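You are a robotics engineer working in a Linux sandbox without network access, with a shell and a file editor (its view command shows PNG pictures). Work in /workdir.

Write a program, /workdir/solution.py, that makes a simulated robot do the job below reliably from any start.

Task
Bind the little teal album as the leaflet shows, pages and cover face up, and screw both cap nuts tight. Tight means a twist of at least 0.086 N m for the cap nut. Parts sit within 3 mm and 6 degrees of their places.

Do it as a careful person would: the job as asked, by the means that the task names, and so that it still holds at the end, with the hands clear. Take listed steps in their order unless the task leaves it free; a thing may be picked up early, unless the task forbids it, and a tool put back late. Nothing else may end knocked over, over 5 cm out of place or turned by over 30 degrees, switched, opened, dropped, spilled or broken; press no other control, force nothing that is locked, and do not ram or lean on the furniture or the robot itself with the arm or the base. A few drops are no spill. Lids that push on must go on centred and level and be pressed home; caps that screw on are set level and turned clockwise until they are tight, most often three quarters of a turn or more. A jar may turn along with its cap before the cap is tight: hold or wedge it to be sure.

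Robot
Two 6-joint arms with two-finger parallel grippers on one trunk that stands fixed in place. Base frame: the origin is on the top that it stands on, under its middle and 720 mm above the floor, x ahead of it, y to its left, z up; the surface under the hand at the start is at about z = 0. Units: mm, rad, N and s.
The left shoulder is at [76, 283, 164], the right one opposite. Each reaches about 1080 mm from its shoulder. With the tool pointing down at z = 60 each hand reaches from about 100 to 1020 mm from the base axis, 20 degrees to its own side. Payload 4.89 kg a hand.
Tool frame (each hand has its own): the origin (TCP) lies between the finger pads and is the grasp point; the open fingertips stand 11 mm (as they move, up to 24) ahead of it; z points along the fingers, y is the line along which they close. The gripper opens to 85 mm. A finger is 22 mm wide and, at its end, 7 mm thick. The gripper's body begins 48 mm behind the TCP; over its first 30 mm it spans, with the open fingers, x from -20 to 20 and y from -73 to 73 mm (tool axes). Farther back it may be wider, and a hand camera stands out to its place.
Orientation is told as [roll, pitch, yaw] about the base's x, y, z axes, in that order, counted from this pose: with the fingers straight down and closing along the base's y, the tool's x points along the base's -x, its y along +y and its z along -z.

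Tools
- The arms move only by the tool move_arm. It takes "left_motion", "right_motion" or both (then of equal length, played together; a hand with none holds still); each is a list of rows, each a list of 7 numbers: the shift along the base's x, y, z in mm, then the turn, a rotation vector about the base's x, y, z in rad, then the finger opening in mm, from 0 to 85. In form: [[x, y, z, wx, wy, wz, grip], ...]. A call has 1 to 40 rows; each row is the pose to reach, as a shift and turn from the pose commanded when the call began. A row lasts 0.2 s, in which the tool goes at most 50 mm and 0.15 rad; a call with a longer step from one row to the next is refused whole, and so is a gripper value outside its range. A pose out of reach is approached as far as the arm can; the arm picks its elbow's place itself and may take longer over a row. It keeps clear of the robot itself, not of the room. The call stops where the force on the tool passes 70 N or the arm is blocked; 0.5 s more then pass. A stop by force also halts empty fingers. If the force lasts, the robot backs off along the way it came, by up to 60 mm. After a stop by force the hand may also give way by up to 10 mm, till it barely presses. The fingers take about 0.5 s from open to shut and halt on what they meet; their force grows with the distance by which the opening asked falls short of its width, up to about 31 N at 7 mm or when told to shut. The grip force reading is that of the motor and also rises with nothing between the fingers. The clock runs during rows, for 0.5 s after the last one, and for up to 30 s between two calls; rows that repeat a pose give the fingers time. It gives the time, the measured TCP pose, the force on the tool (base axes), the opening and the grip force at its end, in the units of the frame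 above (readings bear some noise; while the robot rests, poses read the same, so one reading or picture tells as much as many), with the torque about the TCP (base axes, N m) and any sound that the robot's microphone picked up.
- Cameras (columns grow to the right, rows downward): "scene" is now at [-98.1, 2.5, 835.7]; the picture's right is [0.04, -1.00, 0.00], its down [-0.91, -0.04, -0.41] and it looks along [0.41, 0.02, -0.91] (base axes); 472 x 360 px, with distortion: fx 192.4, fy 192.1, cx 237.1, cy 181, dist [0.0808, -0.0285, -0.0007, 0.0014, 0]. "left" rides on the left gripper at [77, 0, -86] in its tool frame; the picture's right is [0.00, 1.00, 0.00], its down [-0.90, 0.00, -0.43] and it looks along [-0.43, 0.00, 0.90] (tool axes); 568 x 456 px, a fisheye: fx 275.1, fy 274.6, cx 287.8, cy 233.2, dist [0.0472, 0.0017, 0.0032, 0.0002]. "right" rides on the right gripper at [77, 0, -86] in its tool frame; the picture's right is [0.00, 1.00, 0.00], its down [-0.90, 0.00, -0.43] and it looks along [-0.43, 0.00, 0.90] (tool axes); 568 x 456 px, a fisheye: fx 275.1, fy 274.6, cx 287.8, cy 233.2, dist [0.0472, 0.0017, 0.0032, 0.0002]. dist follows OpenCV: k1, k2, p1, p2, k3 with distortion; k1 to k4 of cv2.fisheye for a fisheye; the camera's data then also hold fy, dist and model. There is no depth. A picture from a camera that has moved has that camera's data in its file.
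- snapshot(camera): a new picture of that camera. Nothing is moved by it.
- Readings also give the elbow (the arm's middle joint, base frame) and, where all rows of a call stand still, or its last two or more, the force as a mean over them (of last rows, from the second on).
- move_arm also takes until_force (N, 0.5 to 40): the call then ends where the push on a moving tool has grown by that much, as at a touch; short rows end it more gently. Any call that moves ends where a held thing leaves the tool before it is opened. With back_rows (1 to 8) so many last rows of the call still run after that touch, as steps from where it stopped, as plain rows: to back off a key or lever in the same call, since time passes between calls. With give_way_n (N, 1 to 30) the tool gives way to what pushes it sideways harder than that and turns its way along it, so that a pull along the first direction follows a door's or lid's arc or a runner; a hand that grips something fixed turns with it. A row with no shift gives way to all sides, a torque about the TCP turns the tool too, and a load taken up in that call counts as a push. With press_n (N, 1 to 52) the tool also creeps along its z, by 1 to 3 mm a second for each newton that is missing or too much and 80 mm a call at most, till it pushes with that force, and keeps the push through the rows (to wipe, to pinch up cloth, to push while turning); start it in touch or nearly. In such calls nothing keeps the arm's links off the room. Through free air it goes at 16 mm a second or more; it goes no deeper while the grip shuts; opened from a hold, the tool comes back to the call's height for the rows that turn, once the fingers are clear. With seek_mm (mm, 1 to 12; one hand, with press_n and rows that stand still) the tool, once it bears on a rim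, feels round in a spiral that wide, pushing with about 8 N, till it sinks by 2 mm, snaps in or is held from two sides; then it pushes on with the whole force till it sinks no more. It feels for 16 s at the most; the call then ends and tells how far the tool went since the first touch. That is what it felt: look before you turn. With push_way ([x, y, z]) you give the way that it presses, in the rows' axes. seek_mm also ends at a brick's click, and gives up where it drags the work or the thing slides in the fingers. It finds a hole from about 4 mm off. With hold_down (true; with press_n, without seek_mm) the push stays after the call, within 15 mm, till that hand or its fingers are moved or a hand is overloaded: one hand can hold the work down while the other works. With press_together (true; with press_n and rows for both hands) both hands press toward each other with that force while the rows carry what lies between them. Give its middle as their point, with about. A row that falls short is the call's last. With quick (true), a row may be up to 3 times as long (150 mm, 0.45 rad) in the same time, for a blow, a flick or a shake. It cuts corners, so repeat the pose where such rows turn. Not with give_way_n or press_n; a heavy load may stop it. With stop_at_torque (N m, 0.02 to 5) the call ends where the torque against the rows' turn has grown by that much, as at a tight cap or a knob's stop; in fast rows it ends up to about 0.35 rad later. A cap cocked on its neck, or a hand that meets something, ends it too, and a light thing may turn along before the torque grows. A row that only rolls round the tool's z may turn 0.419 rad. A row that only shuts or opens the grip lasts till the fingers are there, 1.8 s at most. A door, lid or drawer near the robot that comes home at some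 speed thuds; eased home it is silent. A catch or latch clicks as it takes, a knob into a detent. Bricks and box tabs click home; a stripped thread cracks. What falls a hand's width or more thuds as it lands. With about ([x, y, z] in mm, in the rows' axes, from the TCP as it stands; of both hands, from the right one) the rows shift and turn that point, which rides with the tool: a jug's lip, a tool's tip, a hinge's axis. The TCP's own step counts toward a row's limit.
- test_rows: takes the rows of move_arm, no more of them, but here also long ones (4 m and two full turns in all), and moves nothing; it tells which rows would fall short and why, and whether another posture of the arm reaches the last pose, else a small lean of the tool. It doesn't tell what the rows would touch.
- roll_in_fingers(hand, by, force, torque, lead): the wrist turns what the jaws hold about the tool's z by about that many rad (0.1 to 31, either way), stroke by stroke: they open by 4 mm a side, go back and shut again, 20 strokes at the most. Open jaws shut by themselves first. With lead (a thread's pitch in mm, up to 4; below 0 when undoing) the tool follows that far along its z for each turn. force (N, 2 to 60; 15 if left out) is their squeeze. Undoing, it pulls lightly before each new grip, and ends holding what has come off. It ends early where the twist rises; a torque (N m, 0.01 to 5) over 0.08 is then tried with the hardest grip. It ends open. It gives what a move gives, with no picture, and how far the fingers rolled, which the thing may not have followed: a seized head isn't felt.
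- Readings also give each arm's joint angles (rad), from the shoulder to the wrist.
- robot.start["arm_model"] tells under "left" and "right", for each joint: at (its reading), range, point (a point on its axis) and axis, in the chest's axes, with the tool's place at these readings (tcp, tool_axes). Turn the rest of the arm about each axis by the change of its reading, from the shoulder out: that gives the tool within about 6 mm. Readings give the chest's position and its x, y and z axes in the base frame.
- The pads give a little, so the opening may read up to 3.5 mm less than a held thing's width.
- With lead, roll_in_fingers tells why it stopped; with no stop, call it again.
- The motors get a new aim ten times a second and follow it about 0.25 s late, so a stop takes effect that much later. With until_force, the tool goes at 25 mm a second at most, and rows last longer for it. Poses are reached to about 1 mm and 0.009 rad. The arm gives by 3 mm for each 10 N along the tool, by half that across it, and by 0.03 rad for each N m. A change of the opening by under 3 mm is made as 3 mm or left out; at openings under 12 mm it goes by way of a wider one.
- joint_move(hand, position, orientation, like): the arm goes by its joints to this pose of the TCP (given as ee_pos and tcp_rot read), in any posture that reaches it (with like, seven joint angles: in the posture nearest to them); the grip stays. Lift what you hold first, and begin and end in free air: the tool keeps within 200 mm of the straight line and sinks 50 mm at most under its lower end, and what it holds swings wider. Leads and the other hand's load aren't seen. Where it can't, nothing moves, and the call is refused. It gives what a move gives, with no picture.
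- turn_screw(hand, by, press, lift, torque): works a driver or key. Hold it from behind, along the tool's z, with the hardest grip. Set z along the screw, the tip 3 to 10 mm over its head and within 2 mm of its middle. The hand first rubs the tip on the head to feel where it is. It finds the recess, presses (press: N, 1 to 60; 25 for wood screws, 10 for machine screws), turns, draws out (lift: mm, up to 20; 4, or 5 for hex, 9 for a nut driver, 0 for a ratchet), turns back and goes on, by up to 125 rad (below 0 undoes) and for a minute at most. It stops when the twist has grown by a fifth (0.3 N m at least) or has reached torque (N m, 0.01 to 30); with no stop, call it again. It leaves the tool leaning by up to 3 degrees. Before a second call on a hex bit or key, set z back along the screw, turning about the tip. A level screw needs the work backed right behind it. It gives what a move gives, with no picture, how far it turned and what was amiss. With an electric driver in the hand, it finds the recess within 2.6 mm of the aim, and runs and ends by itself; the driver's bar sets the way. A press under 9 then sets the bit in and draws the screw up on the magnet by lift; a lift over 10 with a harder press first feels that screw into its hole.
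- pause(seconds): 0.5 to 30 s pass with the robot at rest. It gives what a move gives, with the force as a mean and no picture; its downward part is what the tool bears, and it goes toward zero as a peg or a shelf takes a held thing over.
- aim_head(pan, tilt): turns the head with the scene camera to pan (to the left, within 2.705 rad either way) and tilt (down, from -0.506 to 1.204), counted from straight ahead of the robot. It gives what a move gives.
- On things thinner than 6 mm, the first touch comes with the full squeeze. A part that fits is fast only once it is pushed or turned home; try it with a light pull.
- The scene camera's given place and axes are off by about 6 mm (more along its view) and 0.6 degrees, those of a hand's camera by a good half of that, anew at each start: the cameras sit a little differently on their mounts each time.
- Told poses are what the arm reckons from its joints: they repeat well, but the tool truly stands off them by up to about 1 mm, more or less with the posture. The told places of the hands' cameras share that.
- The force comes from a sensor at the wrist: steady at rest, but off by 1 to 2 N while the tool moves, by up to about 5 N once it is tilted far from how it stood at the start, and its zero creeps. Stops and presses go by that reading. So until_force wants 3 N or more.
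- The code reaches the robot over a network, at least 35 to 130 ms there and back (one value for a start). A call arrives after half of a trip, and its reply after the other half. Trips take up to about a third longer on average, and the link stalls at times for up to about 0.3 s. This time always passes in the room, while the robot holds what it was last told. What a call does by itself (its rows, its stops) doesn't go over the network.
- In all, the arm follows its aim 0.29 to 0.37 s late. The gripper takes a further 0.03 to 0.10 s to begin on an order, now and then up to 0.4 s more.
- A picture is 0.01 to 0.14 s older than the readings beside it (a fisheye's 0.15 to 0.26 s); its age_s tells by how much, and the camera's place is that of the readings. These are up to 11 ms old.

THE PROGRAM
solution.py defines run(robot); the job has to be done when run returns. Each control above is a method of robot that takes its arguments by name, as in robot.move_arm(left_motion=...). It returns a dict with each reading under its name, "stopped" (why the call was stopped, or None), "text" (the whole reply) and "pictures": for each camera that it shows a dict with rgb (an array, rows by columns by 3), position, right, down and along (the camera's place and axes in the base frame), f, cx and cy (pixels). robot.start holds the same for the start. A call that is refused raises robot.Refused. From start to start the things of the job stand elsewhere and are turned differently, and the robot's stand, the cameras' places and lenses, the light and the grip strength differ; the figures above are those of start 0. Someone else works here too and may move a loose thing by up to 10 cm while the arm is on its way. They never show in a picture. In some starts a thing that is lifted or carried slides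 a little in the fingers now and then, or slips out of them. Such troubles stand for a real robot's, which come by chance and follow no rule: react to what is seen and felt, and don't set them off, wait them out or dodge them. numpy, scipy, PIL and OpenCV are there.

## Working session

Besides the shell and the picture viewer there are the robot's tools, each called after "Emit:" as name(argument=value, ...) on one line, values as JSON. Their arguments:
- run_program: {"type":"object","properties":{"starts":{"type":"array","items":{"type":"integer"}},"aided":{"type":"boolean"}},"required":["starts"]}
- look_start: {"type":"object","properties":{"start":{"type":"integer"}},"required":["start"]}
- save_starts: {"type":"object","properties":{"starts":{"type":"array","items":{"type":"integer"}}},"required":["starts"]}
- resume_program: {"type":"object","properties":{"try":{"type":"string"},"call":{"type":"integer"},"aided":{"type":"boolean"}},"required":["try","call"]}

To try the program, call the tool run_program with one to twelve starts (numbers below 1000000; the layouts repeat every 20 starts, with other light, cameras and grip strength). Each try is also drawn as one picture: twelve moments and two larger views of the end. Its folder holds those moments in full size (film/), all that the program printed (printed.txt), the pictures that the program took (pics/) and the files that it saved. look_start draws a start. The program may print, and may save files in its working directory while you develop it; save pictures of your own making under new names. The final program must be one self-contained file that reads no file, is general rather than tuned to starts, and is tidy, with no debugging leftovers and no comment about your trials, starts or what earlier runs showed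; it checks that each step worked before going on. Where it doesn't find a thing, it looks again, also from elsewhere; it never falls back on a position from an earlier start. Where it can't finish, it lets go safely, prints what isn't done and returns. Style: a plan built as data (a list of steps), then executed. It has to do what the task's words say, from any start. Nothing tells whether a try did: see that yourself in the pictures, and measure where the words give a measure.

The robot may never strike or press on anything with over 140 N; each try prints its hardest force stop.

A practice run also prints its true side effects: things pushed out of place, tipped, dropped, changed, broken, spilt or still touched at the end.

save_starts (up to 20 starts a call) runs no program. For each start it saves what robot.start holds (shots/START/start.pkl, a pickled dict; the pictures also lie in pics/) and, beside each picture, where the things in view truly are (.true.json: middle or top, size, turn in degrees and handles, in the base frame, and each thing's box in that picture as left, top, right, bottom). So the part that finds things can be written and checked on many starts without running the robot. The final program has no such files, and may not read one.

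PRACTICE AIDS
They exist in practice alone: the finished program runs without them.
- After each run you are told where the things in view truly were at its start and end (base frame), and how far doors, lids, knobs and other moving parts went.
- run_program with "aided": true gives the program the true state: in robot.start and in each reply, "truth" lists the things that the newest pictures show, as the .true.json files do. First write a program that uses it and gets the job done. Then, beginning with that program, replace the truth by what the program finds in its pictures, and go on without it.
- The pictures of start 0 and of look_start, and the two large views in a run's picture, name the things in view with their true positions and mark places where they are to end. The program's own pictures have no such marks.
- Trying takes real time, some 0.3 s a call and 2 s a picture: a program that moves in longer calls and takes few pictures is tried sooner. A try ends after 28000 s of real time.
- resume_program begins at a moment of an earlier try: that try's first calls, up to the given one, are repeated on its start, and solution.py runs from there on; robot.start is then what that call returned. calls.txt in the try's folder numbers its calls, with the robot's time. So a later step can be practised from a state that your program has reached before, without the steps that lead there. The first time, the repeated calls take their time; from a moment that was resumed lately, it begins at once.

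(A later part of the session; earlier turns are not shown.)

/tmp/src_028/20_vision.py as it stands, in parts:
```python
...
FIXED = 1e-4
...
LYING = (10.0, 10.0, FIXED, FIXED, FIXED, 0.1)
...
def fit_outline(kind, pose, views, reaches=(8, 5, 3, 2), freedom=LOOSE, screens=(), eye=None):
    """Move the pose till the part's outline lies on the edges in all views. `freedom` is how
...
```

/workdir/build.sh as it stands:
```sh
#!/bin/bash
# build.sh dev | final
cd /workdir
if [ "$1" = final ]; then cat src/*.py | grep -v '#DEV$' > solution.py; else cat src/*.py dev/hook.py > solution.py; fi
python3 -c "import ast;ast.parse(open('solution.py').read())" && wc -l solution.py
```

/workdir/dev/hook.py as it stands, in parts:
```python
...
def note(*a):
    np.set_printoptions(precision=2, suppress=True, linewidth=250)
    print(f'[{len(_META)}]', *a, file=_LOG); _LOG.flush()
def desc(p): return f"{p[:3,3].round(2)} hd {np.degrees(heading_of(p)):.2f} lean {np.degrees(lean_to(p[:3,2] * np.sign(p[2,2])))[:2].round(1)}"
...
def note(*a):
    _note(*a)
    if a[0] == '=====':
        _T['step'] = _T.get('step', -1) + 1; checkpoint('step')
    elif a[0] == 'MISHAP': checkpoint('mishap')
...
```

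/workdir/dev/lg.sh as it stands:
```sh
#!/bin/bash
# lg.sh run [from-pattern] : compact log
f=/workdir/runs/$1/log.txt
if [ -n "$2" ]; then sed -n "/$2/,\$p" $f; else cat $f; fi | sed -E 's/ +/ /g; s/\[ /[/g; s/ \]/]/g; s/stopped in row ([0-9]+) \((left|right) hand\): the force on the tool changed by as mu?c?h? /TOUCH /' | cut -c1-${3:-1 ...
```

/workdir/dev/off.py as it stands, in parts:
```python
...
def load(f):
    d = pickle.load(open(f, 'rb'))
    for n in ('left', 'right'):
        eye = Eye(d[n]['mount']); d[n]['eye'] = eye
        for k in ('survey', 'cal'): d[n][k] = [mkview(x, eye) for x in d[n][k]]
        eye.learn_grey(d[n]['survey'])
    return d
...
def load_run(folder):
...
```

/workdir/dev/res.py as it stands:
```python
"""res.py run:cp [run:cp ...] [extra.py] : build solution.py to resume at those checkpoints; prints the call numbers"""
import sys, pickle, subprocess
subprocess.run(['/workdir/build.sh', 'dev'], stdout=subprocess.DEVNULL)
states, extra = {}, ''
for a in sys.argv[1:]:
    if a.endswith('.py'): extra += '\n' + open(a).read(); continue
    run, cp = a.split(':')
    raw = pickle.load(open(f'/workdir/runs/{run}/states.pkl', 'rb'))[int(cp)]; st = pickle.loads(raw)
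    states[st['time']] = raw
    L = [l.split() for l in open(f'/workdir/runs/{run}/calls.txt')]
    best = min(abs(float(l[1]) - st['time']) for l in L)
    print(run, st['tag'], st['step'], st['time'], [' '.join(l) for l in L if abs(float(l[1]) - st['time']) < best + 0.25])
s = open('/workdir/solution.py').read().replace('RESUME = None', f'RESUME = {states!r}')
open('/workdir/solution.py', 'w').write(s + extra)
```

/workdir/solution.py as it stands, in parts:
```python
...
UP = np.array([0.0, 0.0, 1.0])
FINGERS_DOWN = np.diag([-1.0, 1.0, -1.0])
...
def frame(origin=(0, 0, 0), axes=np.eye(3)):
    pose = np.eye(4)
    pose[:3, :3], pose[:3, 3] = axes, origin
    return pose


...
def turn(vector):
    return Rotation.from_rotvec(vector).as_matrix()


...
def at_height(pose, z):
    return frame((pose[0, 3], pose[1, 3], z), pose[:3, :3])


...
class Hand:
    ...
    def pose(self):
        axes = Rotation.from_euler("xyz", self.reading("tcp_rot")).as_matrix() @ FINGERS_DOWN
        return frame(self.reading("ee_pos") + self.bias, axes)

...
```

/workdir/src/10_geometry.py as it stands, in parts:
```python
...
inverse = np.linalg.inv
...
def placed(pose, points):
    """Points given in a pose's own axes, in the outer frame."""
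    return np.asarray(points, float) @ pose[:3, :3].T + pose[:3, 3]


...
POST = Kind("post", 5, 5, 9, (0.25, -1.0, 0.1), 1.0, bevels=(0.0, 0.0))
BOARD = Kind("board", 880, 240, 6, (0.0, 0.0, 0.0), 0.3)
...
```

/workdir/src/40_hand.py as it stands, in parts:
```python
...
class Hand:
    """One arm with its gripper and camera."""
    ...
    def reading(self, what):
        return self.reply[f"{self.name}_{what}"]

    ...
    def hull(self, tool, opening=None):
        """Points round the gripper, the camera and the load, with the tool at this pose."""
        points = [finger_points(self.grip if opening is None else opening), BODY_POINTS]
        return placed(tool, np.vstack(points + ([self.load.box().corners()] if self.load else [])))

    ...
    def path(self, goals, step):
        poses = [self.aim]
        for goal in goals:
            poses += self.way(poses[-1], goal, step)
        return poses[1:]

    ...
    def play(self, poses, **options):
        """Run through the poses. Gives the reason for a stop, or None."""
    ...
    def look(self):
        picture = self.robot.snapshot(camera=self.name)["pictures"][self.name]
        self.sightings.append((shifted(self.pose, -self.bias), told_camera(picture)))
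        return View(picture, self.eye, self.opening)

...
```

View /workdir/runs/032_start20/film.png

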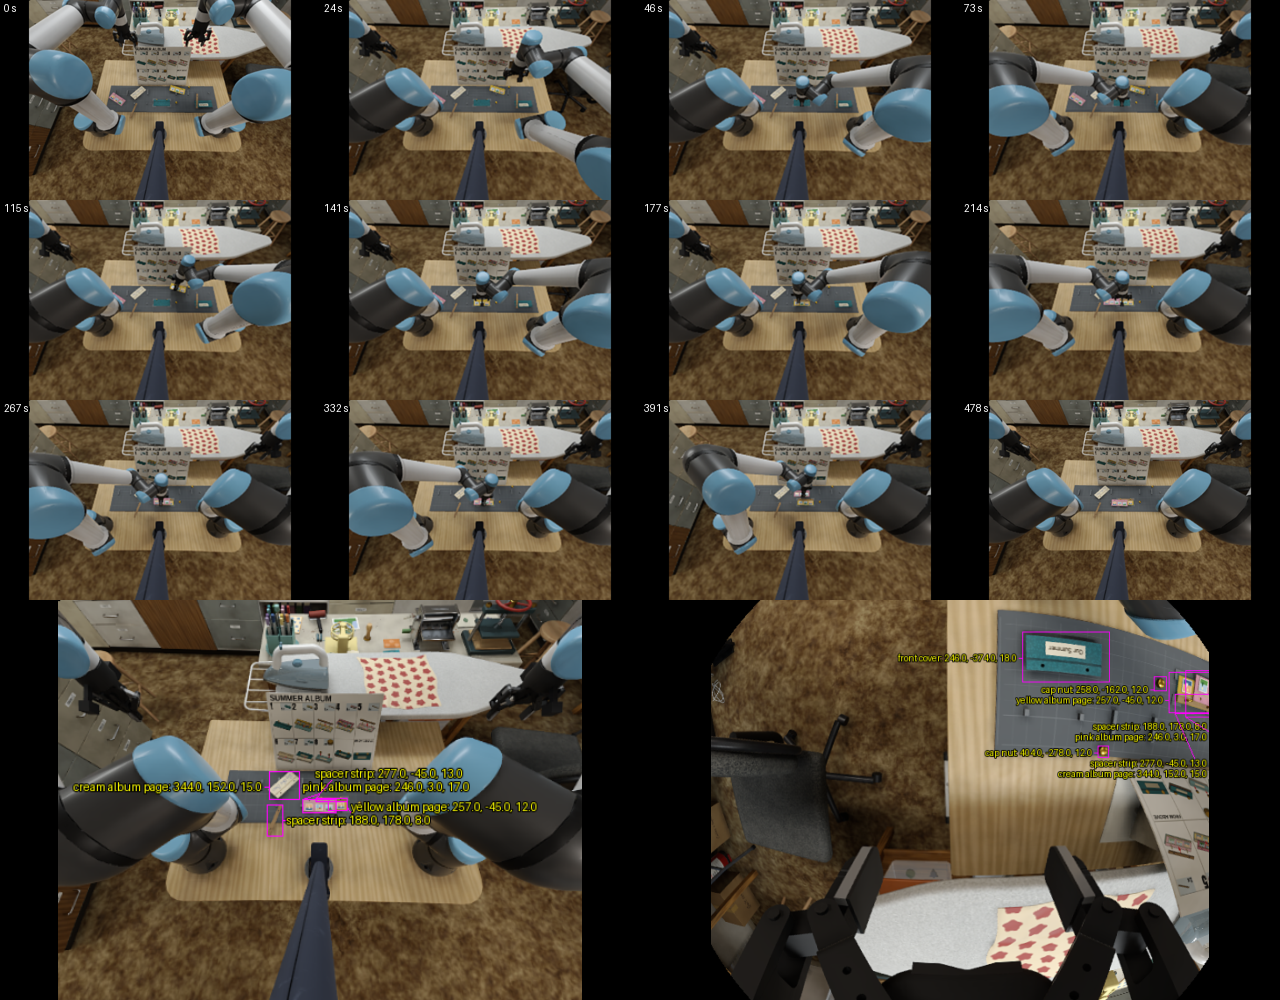

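```bash
cd /workdir && python3 dev/pv.py 032_start20 0.9 3 33 35 36 37 41 42; sed -n 95,125p runs/032_start20/calls.txt | tr '\n' ';'
```

```text
95 169.6 s move_arm;96 169.7 s snapshot;97 174.9 s move_arm;98 175.0 s snapshot;99 177.5 s move_arm;100 179.2 s move_arm;101 179.3 s test_rows;102 183.5 s move_arm;103 183.6 s snapshot;104 184.2 s test_rows;105 188.5 s move_arm;106 189.1 s test_rows;107 192.6 s move_arm;108 192.7 s snapshot;109 193.4 s test_rows;110 193.5 s test_rows;111 195.9 s move_arm;112 197.2 s move_arm;113 197.3 s snapshot;114 200.1 s move_arm;115 201.9 s move_arm;116 203.6 s move_arm;117 205.9 s move_arm;118 206.1 s snapshot;119 206.2 s test_rows;120 209.6 s move_arm;121 209.7 s test_rows;122 214.1 s move_arm;123 214.2 s snapshot;124 214.4 s test_rows;125 218.6 s move_arm;
```

View /workdir/m.png

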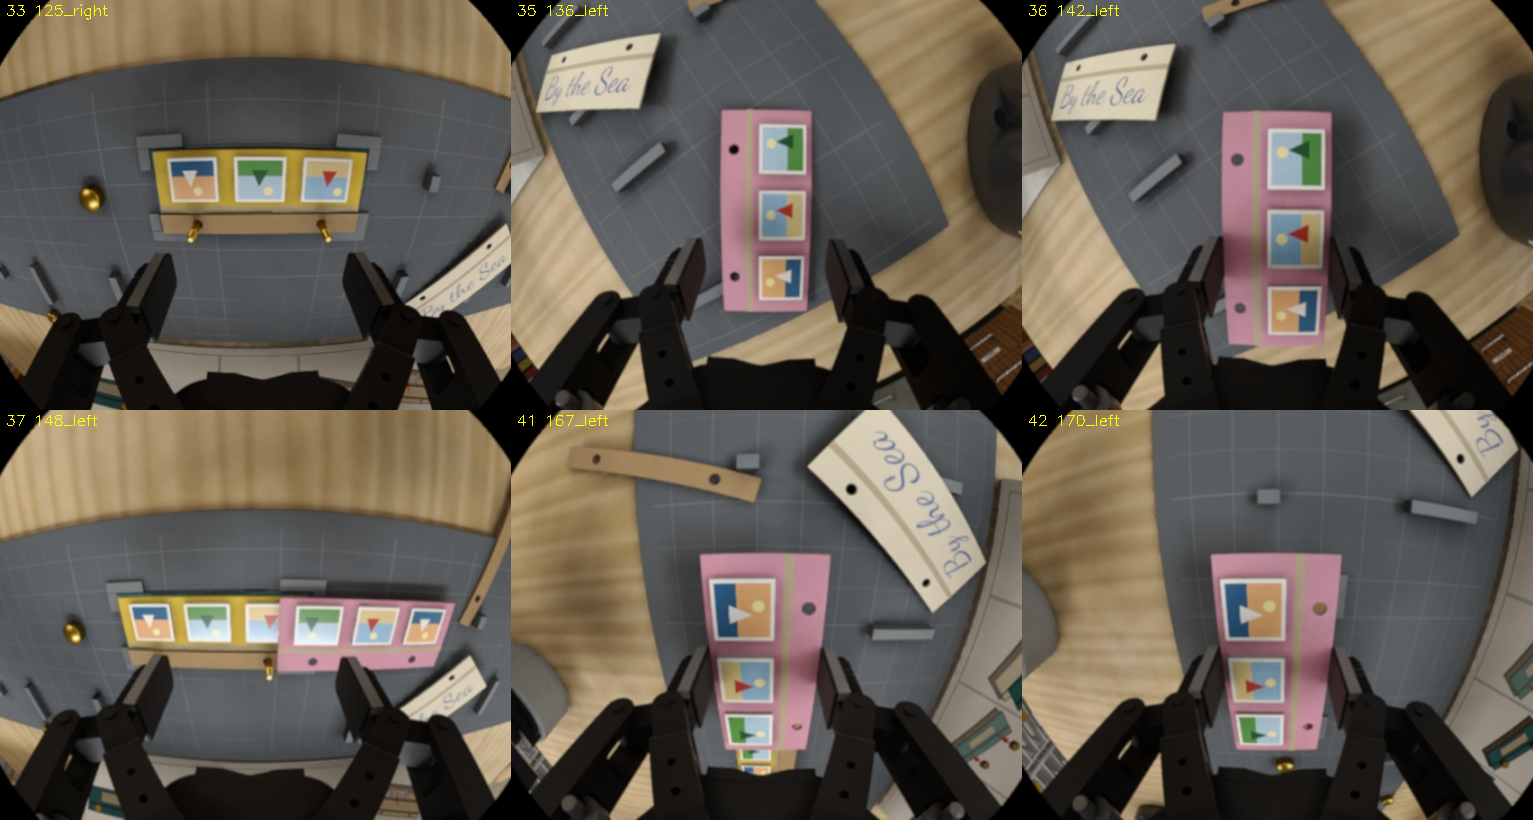

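```bash
cd /workdir && ./dev/lg.sh 032_start20 "thread the pink" 200 | grep "^\[36\]"; cat > /tmp/y.py <<'E'
_move = Hand.move
def _mv(self, *goals, grip=None, step=40.0):
    if self.load and step == 30.0:
        poses = self.path(goals, step)
        for p in poses: note('row', desc(p), 'lowest', self.hull(p)[:, 2].min().round(1))
        def show():
            r = self.robot.snapshot(camera=self.name); v = self.look()
            note(self.reply['stopped'], desc(self.pose), self.reading('force'), self.opening, [(t['name'][:6], t['centre'], t['tilt']) for t in r['truth'] if t['name'][:4] in ('pink', 'yell')])
        s = self.play(poses[:9]); show()
        for p in poses[9:]:
            s = self.play([p]); show()
            if s: break
        raise SystemExit
    return _move(self, *goals, grip=grip, step=step)
Hand.move = _mv
_run2 = run
def run(robot):
    try: _run2(robot)
    except SystemExit: pass
E
python3 dev/res.py 032_start20:2 /tmp/y.py
```

```text
[36] in hand [-7.71 0.35 -19.82] hd -179.92 lean [-1.9 -20.6] 0.84 was [-7.29 0. -19.23] hd -179.93 lean [-2.4 -20.6] opening 55.7
[36] MISHAP the left hand was stopped: stopped in row 14 (left hand): the held thing left the tool; the commanded pose is now the measured one
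032_start20 step 3 183.5 ['102 183.5 s move_arm', '103 183.6 s snapshot']
```

Emit:
resume_program(try="032_start20", call=103, aided=true)

```text
start 20: the program ran to its end; ended at 242 s after 45 calls; force stops 0; side effects: album page pink is still touched; picture: runs/033_start20/film.png
truly, at the start (base frame, mm): yellow album page middle [367.0, -147.0, 18.0], turned -105.0 degrees; spacer strip middle [183.0, 208.0, 8.0], turned -17.0 degrees; pink album page middle [277.0, 348.0, 15.0], turned -122.0 degrees; spacer strip middle [264.0, -298.0, 21.0], turned 171.0 degrees; cream album page middle [339.0, 183.0, 15.0], turned 139.0 degrees; front cover middle [240.0, -345.0, 18.0], turned -88.0 degrees; cap nut middle [398.0, -250.0, 12.0], turned 81.0 degrees; cap nut middle [252.0, -133.0, 12.0], turned -104.0 degrees; iron heat dial middle [770.0, 95.0, 238.0], turned to 0.0 degrees (shut 0.0, open 270.0); iron middle [770.0, 110.0, 235.0], turned -90.0 degrees; album leaflet middle [520.0, -15.0, 133.0], turned -90.0 degrees; quilt square middle [768.0, -332.0, 160.0], its own corners [[923.0, -160.0, 160.0], [619.0, -178.0, 163.0], [624.0, -484.0, 161.0], [927.0, -468.0, 167.0]], 100% lying open; ironing board middle [770.0, -300.0, -281.0], turned -90.0 degrees; album project board middle [290.0, -15.0, 8.0], turned -90.0 degrees
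truly, at the end (base frame, mm): yellow album page middle [250.0, -15.0, 12.0], turned -90.0 degrees; spacer strip middle [183.0, 208.0, 8.0], turned -17.0 degrees; pink album page middle [251.0, -15.0, 49.0], turned -90.0 degrees; spacer strip middle [270.0, -15.0, 13.0], turned -90.0 degrees; cream album page middle [339.0, 182.0, 15.0], turned 139.0 degrees; front cover middle [240.0, -345.0, 18.0], turned -88.0 degrees; cap nut middle [398.0, -250.0, 12.0], turned 81.0 degrees; cap nut middle [252.0, -133.0, 12.0], turned -104.0 degrees; back cover middle [250.0, -15.0, 20.0], turned -90.0 degrees; album project board middle [290.0, -15.0, 8.0], turned -90.0 degrees; album leaflet middle [520.0, -15.0, 133.0], turned -90.0 degrees
truly, parts that move: iron heat dial turns from 0 (shut) to 270 (open) degrees: 0 at the start, 0 to 0 on the way, 0 at the end
```

```bash
cd /workdir && ./dev/lg.sh 033_start20 "" 250
```

```text
[0] ===== thread the pink page onto the posts
 <cp 0 t=183.6>
[1] inspect pink page [277.74 347.42 14.79] hd -122.40 lean [-0.3 -7.3] 0.98
[1] grasp [283.88 359.06 30.96] hd -123.91 lean [-16.4 5.8] open 64.0 grounded False cost 1.09
[2] last look [277.96 348.07 14.76] hd -122.33 lean [0. -6.9] 0.99
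[2] feel None [284.29 360.49 34.3] hd -123.39 lean [-16. 5.8] [-0.3, -0.5, -0.2]
[2] feel None [283.79 359.09 30.8] hd -123.39 lean [-15.9 5.8] [-0.7, -0.3, -0.3]
[2] gripped opening 55.7 force 17.6 [-0.9, -0.1, -0.2] short 0.12
[3] in hand [-7.69 0.37 -19.32] hd 179.71 lean [-2.5 -20.6] 0.88 was [-7.49 0. -19.68] hd 179.67 lean [-2.5 -20.7] opening 55.7
[3] row [284.02 359.19 71.45] hd -123.46 lean [-15.9 6.3] lowest 46.0
[3] row [281.54 331.47 71.39] hd -120.81 lean [-16.2 6.1] lowest 46.5
[3] row [279.06 303.76 71.33] hd -118.16 lean [-16.5 5.9] lowest 46.8
[3] row [276.57 276.04 71.27] hd -115.52 lean [-16.8 5.7] lowest 47.0
[3] row [274.09 248.33 71.21] hd -112.86 lean [-17.1 5.4] lowest 47.2
[3] row [271.61 220.61 71.16] hd -110.21 lean [-17.5 5.2] lowest 47.3
[3] row [269.13 192.89 71.1] hd -107.55 lean [-17.9 4.9] lowest 47.5
[3] row [266.65 165.18 71.04] hd -104.89 lean [-18.2 4.6] lowest 47.7
[3] row [264.17 137.46 70.98] hd -102.23 lean [-18.6 4.3] lowest 47.6
[3] row [261.69 109.75 70.92] hd -99.56 lean [-19. 3.9] lowest 47.3
[3] row [259.21 82.03 70.86] hd -96.90 lean [-19.4 3.5] lowest 47.0
[3] row [256.73 54.32 70.8] hd -94.22 lean [-19.8 3.1] lowest 46.6
[3] row [254.25 26.6 70.74] hd -91.55 lean [-20.2 2.7] lowest 46.3
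[3] row [251.77 -1.12 70.68] hd -88.88 lean [-20.6 2.2] lowest 46.0
[3] row [251.77 -1.12 64.65] hd -88.88 lean [-20.6 2.2] lowest 40.0
[4] stopped in row 8 (left hand): the held thing left the tool; the commanded pose is now the measured one [266.59 173.79 71.3] hd -105.92 lean [-17.6 4.6] [-0.3, -0.5, -0.7] 50.7 [('yellow', [250.0, -15.0, 12.0], 0), ('pink a', [266.0, 221.0, 22.0],
[4] MISHAP row 1 steps farther than a row can; nothing moved
 <cp 1 t=208.4>
[5] found pink page [267.12 221.34 19.42] hd -112.34 lean [-7.3 -11.2] 0.9
[6] shifted pink page [267.12 221.34 19.42] hd -112.34 lean [-7.3 -11.2] to [266.62 220.8 22.11] hd -112.30 lean [-9.1 -9.7] 0.98
[6] inspect pink page [266.62 220.79 22.13] hd -112.30 lean [-9.1 -9.7] 0.98
[6] grasp [267.12 227.69 37.32] hd -111.01 lean [1.1 -9.1] open 64.0 grounded False cost 0.89
[7] last look [266.15 220.85 21.65] hd -112.19 lean [-8.3 -10.4] 0.99
[7] feel None [266.29 227.39 41.2] hd -110.90 lean [1.6 -9.6] [0.9, 0.1, 0.5]
[7] feel None [267.19 227.59 37.3] hd -110.90 lean [1.6 -9.6] [0.7, -0.1, 0.5]
[7] gripped opening 55.7 force 17.7 [1.0, 0.5, 0.7] short 0.06
[8] in hand [-7.73 0.2 -15.27] hd 179.88 lean [-4.8 10.1] 0.77 was [-7.84 0. -14.97] hd 179.91 lean [-4.5 9.3] opening 55.7
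[8] row [266.79 227.49 75.43] hd -110.94 lean [1.9 -9.6] lowest 46.0
[8] row [264.99 197.78 74.88] hd -108.36 lean [3.4 -8.1] lowest 46.7
[8] row [263.18 168.07 74.33] hd -105.79 lean [4.8 -6.6] lowest 47.5
[8] row [261.38 138.36 73.78] hd -103.25 lean [6.1 -4.9] lowest 48.3
[8] row [259.57 108.65 73.22] hd -100.72 lean [7.2 -3.2] lowest 49.1
[8] row [257.77 78.94 72.67] hd -98.20 lean [8.2 -1.3] lowest 50.0
[8] row [255.97 49.22 72.12] hd -95.71 lean [9. 0.6] lowest 49.0
[8] row [254.16 19.51 71.57] hd -93.23 lean [9.6 2.6] lowest 47.5
[8] row [252.36 -10.2 71.02] hd -90.77 lean [10.1 4.7] lowest 46.0
[8] row [252.36 -10.2 65.62] hd -90.77 lean [10.1 4.7] lowest 40.6
[9] None [252.59 -10.81 71.2] hd -91.13 lean [10.3 4.6] [-0.1, 0.0, -0.4] 55.7 [('yellow', [250.0, -15.0, 12.0], 0), ('pink a', [251.0, -16.0, 56.0], 1)]
[10] None [252.59 -10.41 64.9] hd -90.62 lean [10.2 4.8] [-0.1, -0.3, 0.3] 55.7 [('yellow', [250.0, -15.0, 12.0], 0), ('pink a', [251.0, -15.0, 49.0], 1)]
```

```bash
cd /workdir && ./build.sh dev && cat >> solution.py <<'E'
def run(robot):
    st = robot.start
    st['pictures'] = {n: dict(position=[0, 0, 0], right=[1, 0, 0], down=[0, 1, 0], along=[0, 0, 1]) for n in ('left', 'right')}
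    if 'left_ee_pos' not in st: print(st.keys())
    h = Hand(robot, 'left'); h.grip = 51.0
    end = frame((251.77, -1.12, 70.68), turn(np.radians([-20.6, 2.2, 0])) @ turn(UP * np.radians(-89.3)) @ FINGERS_DOWN)
    poses = h.path([at_height(h.aim, 71.4), end], 30.0)
    def show(s):
        r = robot.snapshot(camera='left')
        print(s and s[:70], h.pose[:3, 3], h.reading('force'), h.opening, [(t['name'][:6], t['centre'], t['tilt']) for t in r['truth'] if t['name'][:4] in ('pink', 'yell', 'crea')])
    s = h.play(poses[:10]); show(s)
    for p in poses[10:]:
        if s: break
        s = h.play([p]); show(s)
E
```

```text
1699 solution.py
```

Emit:
resume_program(try="032_start20", call=117, aided=true)

```text
start 20: the program ran to its end; ended at 208 s after 2 calls; force stops 0; side effects: none; picture: runs/034_start20/film.png
truly, at the start (base frame, mm): yellow album page middle [367.0, -147.0, 18.0], turned -105.0 degrees; spacer strip middle [183.0, 208.0, 8.0], turned -17.0 degrees; pink album page middle [277.0, 348.0, 15.0], turned -122.0 degrees; spacer strip middle [264.0, -298.0, 21.0], turned 171.0 degrees; cream album page middle [339.0, 183.0, 15.0], turned 139.0 degrees; front cover middle [240.0, -345.0, 18.0], turned -88.0 degrees; cap nut middle [398.0, -250.0, 12.0], turned 81.0 degrees; cap nut middle [252.0, -133.0, 12.0], turned -104.0 degrees; iron heat dial middle [770.0, 95.0, 238.0], turned to 0.0 degrees (shut 0.0, open 270.0); iron middle [770.0, 110.0, 235.0], turned -90.0 degrees; album leaflet middle [520.0, -15.0, 133.0], turned -90.0 degrees; quilt square middle [768.0, -332.0, 160.0], its own corners [[923.0, -160.0, 160.0], [619.0, -178.0, 163.0], [624.0, -484.0, 161.0], [927.0, -468.0, 167.0]], 100%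 lying open; ironing board middle [770.0, -300.0, -281.0], turned -90.0 degrees; album project board middle [290.0, -15.0, 8.0], turned -90.0 degrees
truly, at the end (base frame, mm): yellow album page middle [250.0, -15.0, 12.0], turned -90.0 degrees; spacer strip middle [183.0, 208.0, 8.0], turned -17.0 degrees; pink album page middle [275.0, 315.0, 14.0], turned -137.0 degrees; spacer strip middle [270.0, -15.0, 13.0], turned -90.0 degrees; cream album page middle [339.0, 183.0, 15.0], turned 139.0 degrees; front cover middle [240.0, -345.0, 18.0], turned -88.0 degrees; cap nut middle [398.0, -250.0, 12.0], turned 81.0 degrees; cap nut middle [252.0, -133.0, 12.0], turned -104.0 degrees; back cover middle [250.0, -15.0, 20.0], turned -90.0 degrees; album project board middle [290.0, -15.0, 8.0], turned -90.0 degrees; album leaflet middle [520.0, -15.0, 133.0], turned -90.0 degrees
truly, parts that move: iron heat dial turns from 0 (shut) to 270 (open) degrees: 0 at the start, 0 to 0 on the way, 0 at the end
stopped in row 6 (left hand): the held thing left the tool; the comman [276.1 283.3  71.6] [-0.7, -0.1, -0.4] 50.7 [('yellow', [250.0, -15.0, 12.0], 0), ('pink a', [275.0, 315.0, 14.0], 4), ('cream ', [339.0, 183.0, 15.0], 7)]
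```

```bash
cd /workdir && python3 - <<'E'
s=open('solution.py').read()
s=s.replace("""    st = robot.start
    st['pictures']""","""    st = robot.start
    if 'left_ee_pos' not in st: st.update(robot.snapshot(camera='left'))
    st['pictures']""").replace("s = h.play(poses[:10]); show(s)","s = h.play(poses[:10]); show(s); h.look()")
open('solution.py','w').write(s)
E
```

```text
(no output)
```

Emit:
resume_program(try="032_start20", call=119, aided=true)

```text
start 20: the program ran to its end; ended at 222 s after 27 calls; force stops 0; side effects: album page pink is still touched; picture: runs/035_start20/film.png
truly, at the start (base frame, mm): yellow album page middle [367.0, -147.0, 18.0], turned -105.0 degrees; spacer strip middle [183.0, 208.0, 8.0], turned -17.0 degrees; pink album page middle [277.0, 348.0, 15.0], turned -122.0 degrees; spacer strip middle [264.0, -298.0, 21.0], turned 171.0 degrees; cream album page middle [339.0, 183.0, 15.0], turned 139.0 degrees; front cover middle [240.0, -345.0, 18.0], turned -88.0 degrees; cap nut middle [398.0, -250.0, 12.0], turned 81.0 degrees; cap nut middle [252.0, -133.0, 12.0], turned -104.0 degrees; iron heat dial middle [770.0, 95.0, 238.0], turned to 0.0 degrees (shut 0.0, open 270.0); iron middle [770.0, 110.0, 235.0], turned -90.0 degrees; album leaflet middle [520.0, -15.0, 133.0], turned -90.0 degrees; quilt square middle [768.0, -332.0, 160.0], its own corners [[923.0, -160.0, 160.0], [619.0, -178.0, 163.0], [624.0, -484.0, 161.0], [927.0, -468.0, 167.0]], 100% lying open; ironing board middle [770.0, -300.0, -281.0], turned -90.0 degrees; album project board middle [290.0, -15.0, 8.0], turned -90.0 degrees
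truly, at the end (base frame, mm): yellow album page middle [250.0, -15.0, 12.0], turned -90.0 degrees; spacer strip middle [183.0, 208.0, 8.0], turned -17.0 degrees; pink album page middle [251.0, 2.0, 52.0], turned 92.0 degrees; spacer strip middle [270.0, -16.0, 13.0], turned -90.0 degrees; cream album page middle [339.0, 183.0, 15.0], turned 139.0 degrees; front cover middle [240.0, -345.0, 18.0], turned -88.0 degrees; cap nut middle [398.0, -250.0, 12.0], turned 81.0 degrees; cap nut middle [252.0, -133.0, 12.0], turned -104.0 degrees; back cover middle [250.0, -16.0, 20.0], turned -90.0 degrees; album project board middle [290.0, -15.0, 8.0], turned -90.0 degrees; album leaflet middle [520.0, -15.0, 133.0], turned -90.0 degrees
truly, parts that move: iron heat dial turns from 0 (shut) to 270 (open) degrees: 0 at the start, 0 to 0 on the way, 0 at the end
None [269.3 204.5  70.9] [-0.3, 0.1, -0.4] 55.7 [('yellow', [250.0, -15.0, 12.0], 0), ('pink a', [261.0, 204.0, 52.0], 20), ('cream ', [339.0, 183.0, 15.0], 7)]
None [268.  187.6  71. ] [0.0, 0.0, -0.3] 55.7 [('yellow', [250.0, -15.0, 12.0], 0), ('pink a', [260.0, 188.0, 51.0], 22), ('cream ', [339.0, 183.0, 15.0], 7)]
None [266.9 170.3  71.2] [0.1, 0.3, -0.4] 55.7 [('yellow', [250.0, -15.0, 12.0], 0), ('pink a', [260.0, 171.0, 51.0], 24), ('cream ', [339.0, 183.0, 15.0], 7)]
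None [264.7 153.2  70.8] [0.4, 0.4, -0.3] 55.7 [('yellow', [250.0, -15.0, 12.0], 0), ('pink a', [258.0, 155.0, 51.0], 25), ('cream ', [339.0, 183.0, 15.0], 7)]
None [263.8 136.5  70.7] [0.4, 0.5, -0.2] 55.7 [('yellow', [250.0, -15.0, 12.0], 0), ('pink a', [258.0, 139.0, 50.0], 27), ('cream ', [339.0, 183.0, 15.0], 7)]
None [262.2 119.4  70.6] [0.4, 0.4, -0.1] 55.7 [('yellow', [250.0, -15.0, 12.0], 0), ('pink a', [257.0, 122.0, 50.0], 29), ('cream ', [339.0, 183.0, 15.0], 7)]
None [260.8 102.1  71. ] [0.7, 0.4, -0.1] 55.7 [('yellow', [250.0, -15.0, 12.0], 0), ('pink a', [257.0, 105.0, 51.0], 30), ('cream ', [339.0, 183.0, 15.0], 7)]
None [259.   84.7  70.6] [0.4, 0.3, -0.3] 55.7 [('yellow', [250.0, -15.0, 12.0], 0), ('pink a', [256.0, 88.0, 50.0], 32), ('cream ', [339.0, 183.0, 15.0], 7)]
None [258.   67.9  70.8] [0.3, 0.2, -0.7] 55.7 [('yellow', [250.0, -15.0, 12.0], 0), ('pink a', [256.0, 70.0, 50.0], 34), ('cream ', [339.0, 183.0, 15.0], 7)]
None [256.   50.4  71.1] [0.6, 1.0, 1.2] 55.7 [('yellow', [250.0, -15.0, 12.0], 0), ('pink a', [254.0, 53.0, 51.0], 30), ('cream ', [339.0, 183.0, 15.0], 7)]
None [254.5  32.9  70.7] [0.0, -0.3, -0.5] 55.7 [('yellow', [250.0, -15.0, 12.0], 0), ('pink a', [253.0, 35.0, 51.0], 32), ('cream ', [339.0, 183.0, 15.0], 7)]
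None [253.7  16.1  70.2] [-0.2, 0.1, -0.5] 55.7 [('yellow', [250.0, -15.0, 12.0], 0), ('pink a', [253.0, 18.0, 51.0], 33), ('cream ', [339.0, 183.0, 15.0], 7)]
None [2.52e+02 1.00e-01 7.13e+01] [-1.1, 3.0, 1.2] 55.7 [('yellow', [250.0, -15.0, 12.0], 0), ('pink a', [251.0, 2.0, 52.0], 32), ('cream ', [339.0, 183.0, 15.0], 7)]
```

```bash
cd /workdir && grep -h "\] post " runs/032_*/log.txt runs/028_*/log.txt | awk '{print $NF}' | sort -n | tr '\n' ' '; cat > dev/t9.py <<'E'
from off import *
import re
for r in sorted(glob.glob('/workdir/runs/032_*')):
    V,_=load_run(r); S=[pickle.loads(x) for x in pickle.load(open(r+'/states.pkl','rb'))]
    J={n:h['jig'] for n,h in zip(('left','right'),S[0]['hands'])}
    o=[]
    for l in open(r+'/log.txt'):
        m=re.match(r'\[(\d+)\] on posts\?',l)
        if not m: continue
        v=V[int(m[1])-1]; t=''
        for x in (-40,40):
            tip=placed(J[v.hand],(x,20,24))
            f=fit_outline(POST,frame(tip),[v],(8,5,3,2,2),LYING)
            d=f.pose[:3,3]-tip
            t+=f'{f.support:.2f}({d[0]:.1f},{d[1]:.1f})'
        g=max(fit_outline(POST,frame(placed(J[v.hand],(x,y,24))),[v],(8,5,3,2,2),LYING).support for x,y in ((-20,20),(20,20),(-40,0),(40,5),(0,0),(10,35)))
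        o.append(t+f' n{g:.2f}')
    print(r[-8:],' | '.join(o[:7]))
E
cd dev; python3 t9.py
```

```text
0.76 0.79 0.81 0.86 0.86 0.86 0.88 0.88 0.88 0.88 0.9 0.95 0.98 0.98 0.98 0.98 1.0 1.0 1.0 1.0 1.0 1.0 1.0 1.0 1.0 1.0 1.0 1.0 1.0 1.0 1.0 1.0 1.0 1.0 1.0 1.0 1.0 1.0 _start12 0.00(-1.1,-1.8)0.90(0.7,-0.6) n0.33 | 0.93(0.7,0.0)0.00(-0.4,1.6) n0.31 | 0.86(0.5,0.3)0.95(0.3,-0.4) n0.55 | 0.00(-1.2,-0.8)0.00(-0.8,2.1) n0.31 | 0.95(-1.8,-1.0)0.71(-0.9,0.3) n0.21 | 0.98(0.1,-0.1)0.93(0.2,-0.2) n0.24
_start17 0.00(-0.4,-1.6)0.00(-1.4,-1.0) n0.45 | 0.00(-1.3,-1.6)0.60(-3.1,1.4) n0.26 | 0.00(-0.8,-1.3)0.00(0.4,2.1) n0.40 | 0.90(0.6,0.2)0.00(-1.7,-0.7) n0.33 | 0.93(-1.8,-0.8)0.76(-1.1,0.5) n0.26 | 0.76(1.4,0.4)0.00(1.1,1.2) n0.33 | 0.95(0.4,0.3)1.00(0.4,-0.0) n0.24
_start19 0.00(-1.1,-1.2)0.00(0.0,1.9) n0.26 | 0.86(0.5,0.4)0.48(-3.1,1.3) n0.43 | 0.81(0.5,0.6)0.81(0.3,-0.1) n0.29 | 0.83(-2.7,-1.4)0.83(0.0,-0.1) n0.33 | 0.79(-2.1,-1.1)0.69(-2.0,0.7) n0.17 | 0.79(1.0,0.7)0.62(0.0,0.3) n0.26 | 0.00(1.0,-0.3)0.60(0.1,-0.0) n0.24
_start20 0.00(-1.1,-1.4)0.00(-0.2,2.2) n0.24 | 0.00(-0.7,-1.4)0.00(-0.1,2.0) n0.43 | 0.26(0.6,3.0)0.00(-3.0,1.1) n0.43 | 0.26(1.5,-3.3)0.38(-2.0,-0.1) n0.43 | 0.26(1.9,-3.1)0.36(-1.7,0.1) n0.48
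_start21 0.00(-1.2,-1.3)0.00(-1.4,-0.7) n0.29 | 0.81(0.3,0.4)0.00(-0.5,2.0) n0.43 | 0.00(-1.2,-1.5)0.90(0.5,-0.2) n0.52 | 0.00(-1.4,-1.5)0.00(-0.6,2.3) n0.33 | 0.95(-2.5,-1.3)0.71(-2.5,0.4) n0.17 | 1.00(0.1,0.1)1.00(0.1,-0.2) n0.21
_start22 0.00(-1.9,-1.4)0.00(-2.0,-0.7) n0.24 | 0.00(-1.5,-1.7)0.00(0.6,1.3) n0.45 | 0.00(-1.3,-1.6)0.00(-1.7,-1.3) n0.62 | 0.69(-1.6,-2.0)0.00(-2.3,-0.5) n0.57 | 0.98(-2.4,-1.4)0.76(-2.4,0.3) n0.21 | 0.88(-0.0,-0.1)0.93(-0.0,-0.4) n0.24
_start25 0.83(0.5,0.6)0.88(0.4,-0.1) n0.26 | 0.62(2.4,0.7)0.60(2.0,-0.0) n0.48 | 0.81(0.1,0.6)0.83(0.0,0.2) n0.48 | 0.86(0.3,0.5)0.95(0.5,0.1) n0.64 | 0.83(0.2,-0.5)0.83(0.4,-1.0) n0.36 | 0.76(0.3,-0.4)0.86(0.4,-0.8) n0.24 | 1.00(0.2,-0.2)0.95(0.3,-0.8) n0.24
_start30 0.00(-1.3,-1.6)0.76(0.1,0.1) n0.29 | 0.93(0.4,0.2)0.00(0.2,1.5) n0.43 | 0.00(-1.4,-1.6)0.00(-2.0,-0.9) n0.33 | 0.88(-0.0,-0.2)0.95(-0.0,-0.4) n0.55 | 0.81(-2.4,-1.4)0.71(-2.6,0.6) n0.31 | 1.00(0.2,0.2)0.90(0.1,-0.0) n0.21
_start35 0.00(-0.2,-1.7)0.00(-2.0,-0.1) n0.21 | 0.00(-1.8,-1.5)0.00(-0.4,2.0) n0.43 | 0.62(-2.3,-0.9)0.00(-1.7,-0.5) n0.31 | 0.00(-1.0,-2.1)0.57(2.2,-1.7) n0.31 | 0.74(-2.6,-1.5)0.00(-1.7,-0.8) n0.33 | 0.86(-2.4,-0.8)0.76(-2.3,0.7) n0.36 | 0.81(-0.3,0.4)0.79(-0.1,0.3) n0.24
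_start38 0.00(-1.8,-1.5)0.00(-1.4,-1.4) n0.29 | 0.62(-1.6,-1.5)0.71(0.0,0.3) n0.48 | 0.00(-0.9,-1.5)0.00(-0.6,1.9) n0.31 | 0.76(-0.1,0.7)0.00(-2.4,-0.0) n0.33 | 0.93(-2.2,-0.3)0.88(-2.4,1.3) n0.21 | 0.93(0.6,0.9)0.62(0.4,-0.6) n0.21 | 0.98(-0.3,0.7)1.00(-0.1,0.6) n0.24
2_start7 0.00(-1.5,-1.4)0.00(-0.5,2.3) n0.31 | 0.00(-1.4,-2.1)0.69(0.4,-0.3) n0.26 | 0.64(0.3,0.1)0.00(-2.2,-0.9) n0.36 | 0.45(-4.1,-3.0)0.55(2.3,-2.1) n0.40 | 0.50(-3.5,-2.3)0.50(-3.9,1.3) n0.21 | 0.43(-3.5,0.7)0.36(-3.8,1.2) n0.33 | 0.00(-1.9,0.4)0.48(1.1,-0.1) n0.36
2_start8 0.00(-0.5,-1.3)0.00(0.1,1.8) n0.26 | 0.45(-2.7,1.3)0.50(2.0,-0.7) n0.26 | 0.86(0.5,0.6)0.98(0.6,0.1) n0.67 | 0.86(0.5,0.3)0.79(0.2,-0.1) n0.31 | 0.67(0.7,-0.1)0.62(0.3,-0.7) n0.29 | 0.95(-1.9,-1.0)0.67(-1.7,1.3) n0.29 | 1.00(0.2,0.2)1.00(0.5,-0.2) n0.26
```

```bash
cd /workdir && cat > dev/t10.py <<'E'
from off import *
rng=np.random.default_rng(0)
for r in sorted(glob.glob('/workdir/runs/032_*')):
    V,_=load_run(r); S=pickle.loads(pickle.load(open(r+'/states.pkl','rb'))[0])
    B=S['board']; V=V[:6]; o=[]; t0=time.time()
    for k in range(8):
        a=rng.uniform(0,7); d=rng.choice((30,60,100)); 
        g=B@frame((d*np.cos(a),d*np.sin(a),0),turn(UP*rng.uniform(-.1,.1)))
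        f=fit_outline(BOARD,g,V,(80,60,40,25,14,8,5,3,2),(100,100,FIXED,FIXED,FIXED,0.2))
        e=inverse(B)@f.pose
        o.append(f'{d}:{f.support:.2f}({e[0,3]:.1f},{e[1,3]:.1f})')
    print(r[-8:],' '.join(o),f'{time.time()-t0:.0f}s', 'jig',(inverse(B)@S['hands'][0]['jig'])[:2,3])
E
cd dev; python3 t10.py
```

```text
_start12 60:0.84(-0.0,-0.0) 30:0.84(-0.0,-0.0) 60:0.84(0.0,-0.0) 60:0.84(0.0,-0.0) 100:0.84(0.0,-0.0) 30:0.84(-0.0,-0.0) 30:0.84(0.0,-0.0) 100:0.84(-0.0,-0.0) 2s jig [  0.38 -39.81]
_start17 30:0.87(-0.0,-0.0) 30:0.86(0.0,-0.0) 60:0.86(0.0,-0.0) 100:0.87(-0.0,-0.0) 100:0.86(-0.0,-0.0) 60:0.87(-0.0,-0.0) 60:0.86(0.0,0.0) 60:0.86(-0.0,0.0) 2s jig [  0.33 -40.77]
_start19 30:0.92(-0.0,0.0) 30:0.92(0.0,-0.0) 30:0.92(-0.0,-0.0) 30:0.92(-0.0,-0.0) 30:0.92(-0.0,-0.0) 30:0.92(-0.0,0.0) 100:0.92(-0.0,0.0) 60:0.92(-0.0,-0.0) 2s jig [ -0.38 -40.17]
_start20 100:0.89(0.0,0.0) 30:0.89(-0.0,-0.0) 100:0.89(-0.0,0.0) 30:0.89(-0.0,0.0) 100:0.90(-0.0,0.0) 100:0.89(-0.0,-0.0) 100:0.90(-0.0,0.0) 60:0.90(0.0,0.0) 2s jig [  0.08 -39.15]
_start21 60:0.84(0.0,0.0) 60:0.84(0.0,-0.0) 100:0.84(0.0,0.0) 100:0.83(-0.0,0.0) 100:0.84(0.0,-0.0) 100:0.83(-0.0,0.0) 60:0.84(-0.0,0.0) 30:0.84(-0.0,0.0) 2s jig [ -0.49 -40.43]
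_start22 30:0.94(0.0,0.0) 30:0.94(0.0,0.0) 60:0.94(0.0,-0.0) 60:0.94(0.0,-0.0) 60:0.94(0.0,0.0) 30:0.95(0.0,0.0) 100:0.95(0.0,0.0) 100:0.94(0.0,0.0) 2s jig [  0.22 -39.52]
_start25 30:0.96(-0.0,-0.0) 60:0.96(-0.0,0.0) 30:0.96(-0.0,0.0) 100:0.96(-0.0,-0.0) 100:0.96(-0.0,0.0) 60:0.96(-0.0,0.0) 60:0.96(-0.0,-0.0) 100:0.96(-0.0,-0.0) 2s jig [ -0.31 -39.79]
_start30 30:0.92(0.0,0.0) 60:0.91(-0.0,0.0) 100:0.91(0.0,0.0) 30:0.91(0.0,0.0) 30:0.92(0.0,-0.0) 60:0.92(0.0,0.0) 60:0.92(-0.0,0.0) 100:0.92(-0.0,-0.0) 2s jig [ -0.45 -40.02]
_start35 60:0.95(0.0,0.0) 60:0.95(0.0,0.0) 100:0.95(0.0,-0.0) 30:0.95(0.0,0.0) 60:0.95(0.0,0.0) 100:0.95(0.0,0.0) 30:0.95(0.0,0.0) 100:0.95(0.0,0.0) 2s jig [ -0.01 -40.43]
_start38 100:0.88(-0.0,-0.0) 30:0.88(-0.0,-0.0) 100:0.88(-0.0,-0.0) 60:0.88(-0.0,-0.0) 100:0.88(-0.0,-0.0) 60:0.88(-0.0,-0.0) 60:0.88(-0.0,-0.0) 30:0.88(-0.0,-0.0) 2s jig [  0.47 -39.41]
2_start7 100:0.79(-0.0,0.0) 30:0.78(0.0,0.0) 100:0.78(-0.0,0.0) 100:0.80(-0.0,0.0) 100:0.78(-0.0,0.0) 60:0.79(0.0,0.0) 100:0.78(0.0,0.0) 100:0.78(-0.0,0.0) 2s jig [ -0.13 -40.8 ]
2_start8 30:0.92(-0.0,0.0) 30:0.92(-0.0,0.0) 100:0.92(-0.0,0.0) 60:0.92(-0.0,-0.0) 30:0.92(-0.0,0.0) 60:0.92(-0.0,-0.0) 30:0.92(-0.0,-0.0) 30:0.92(-0.0,0.0) 2s jig [  0.   -40.34]
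```

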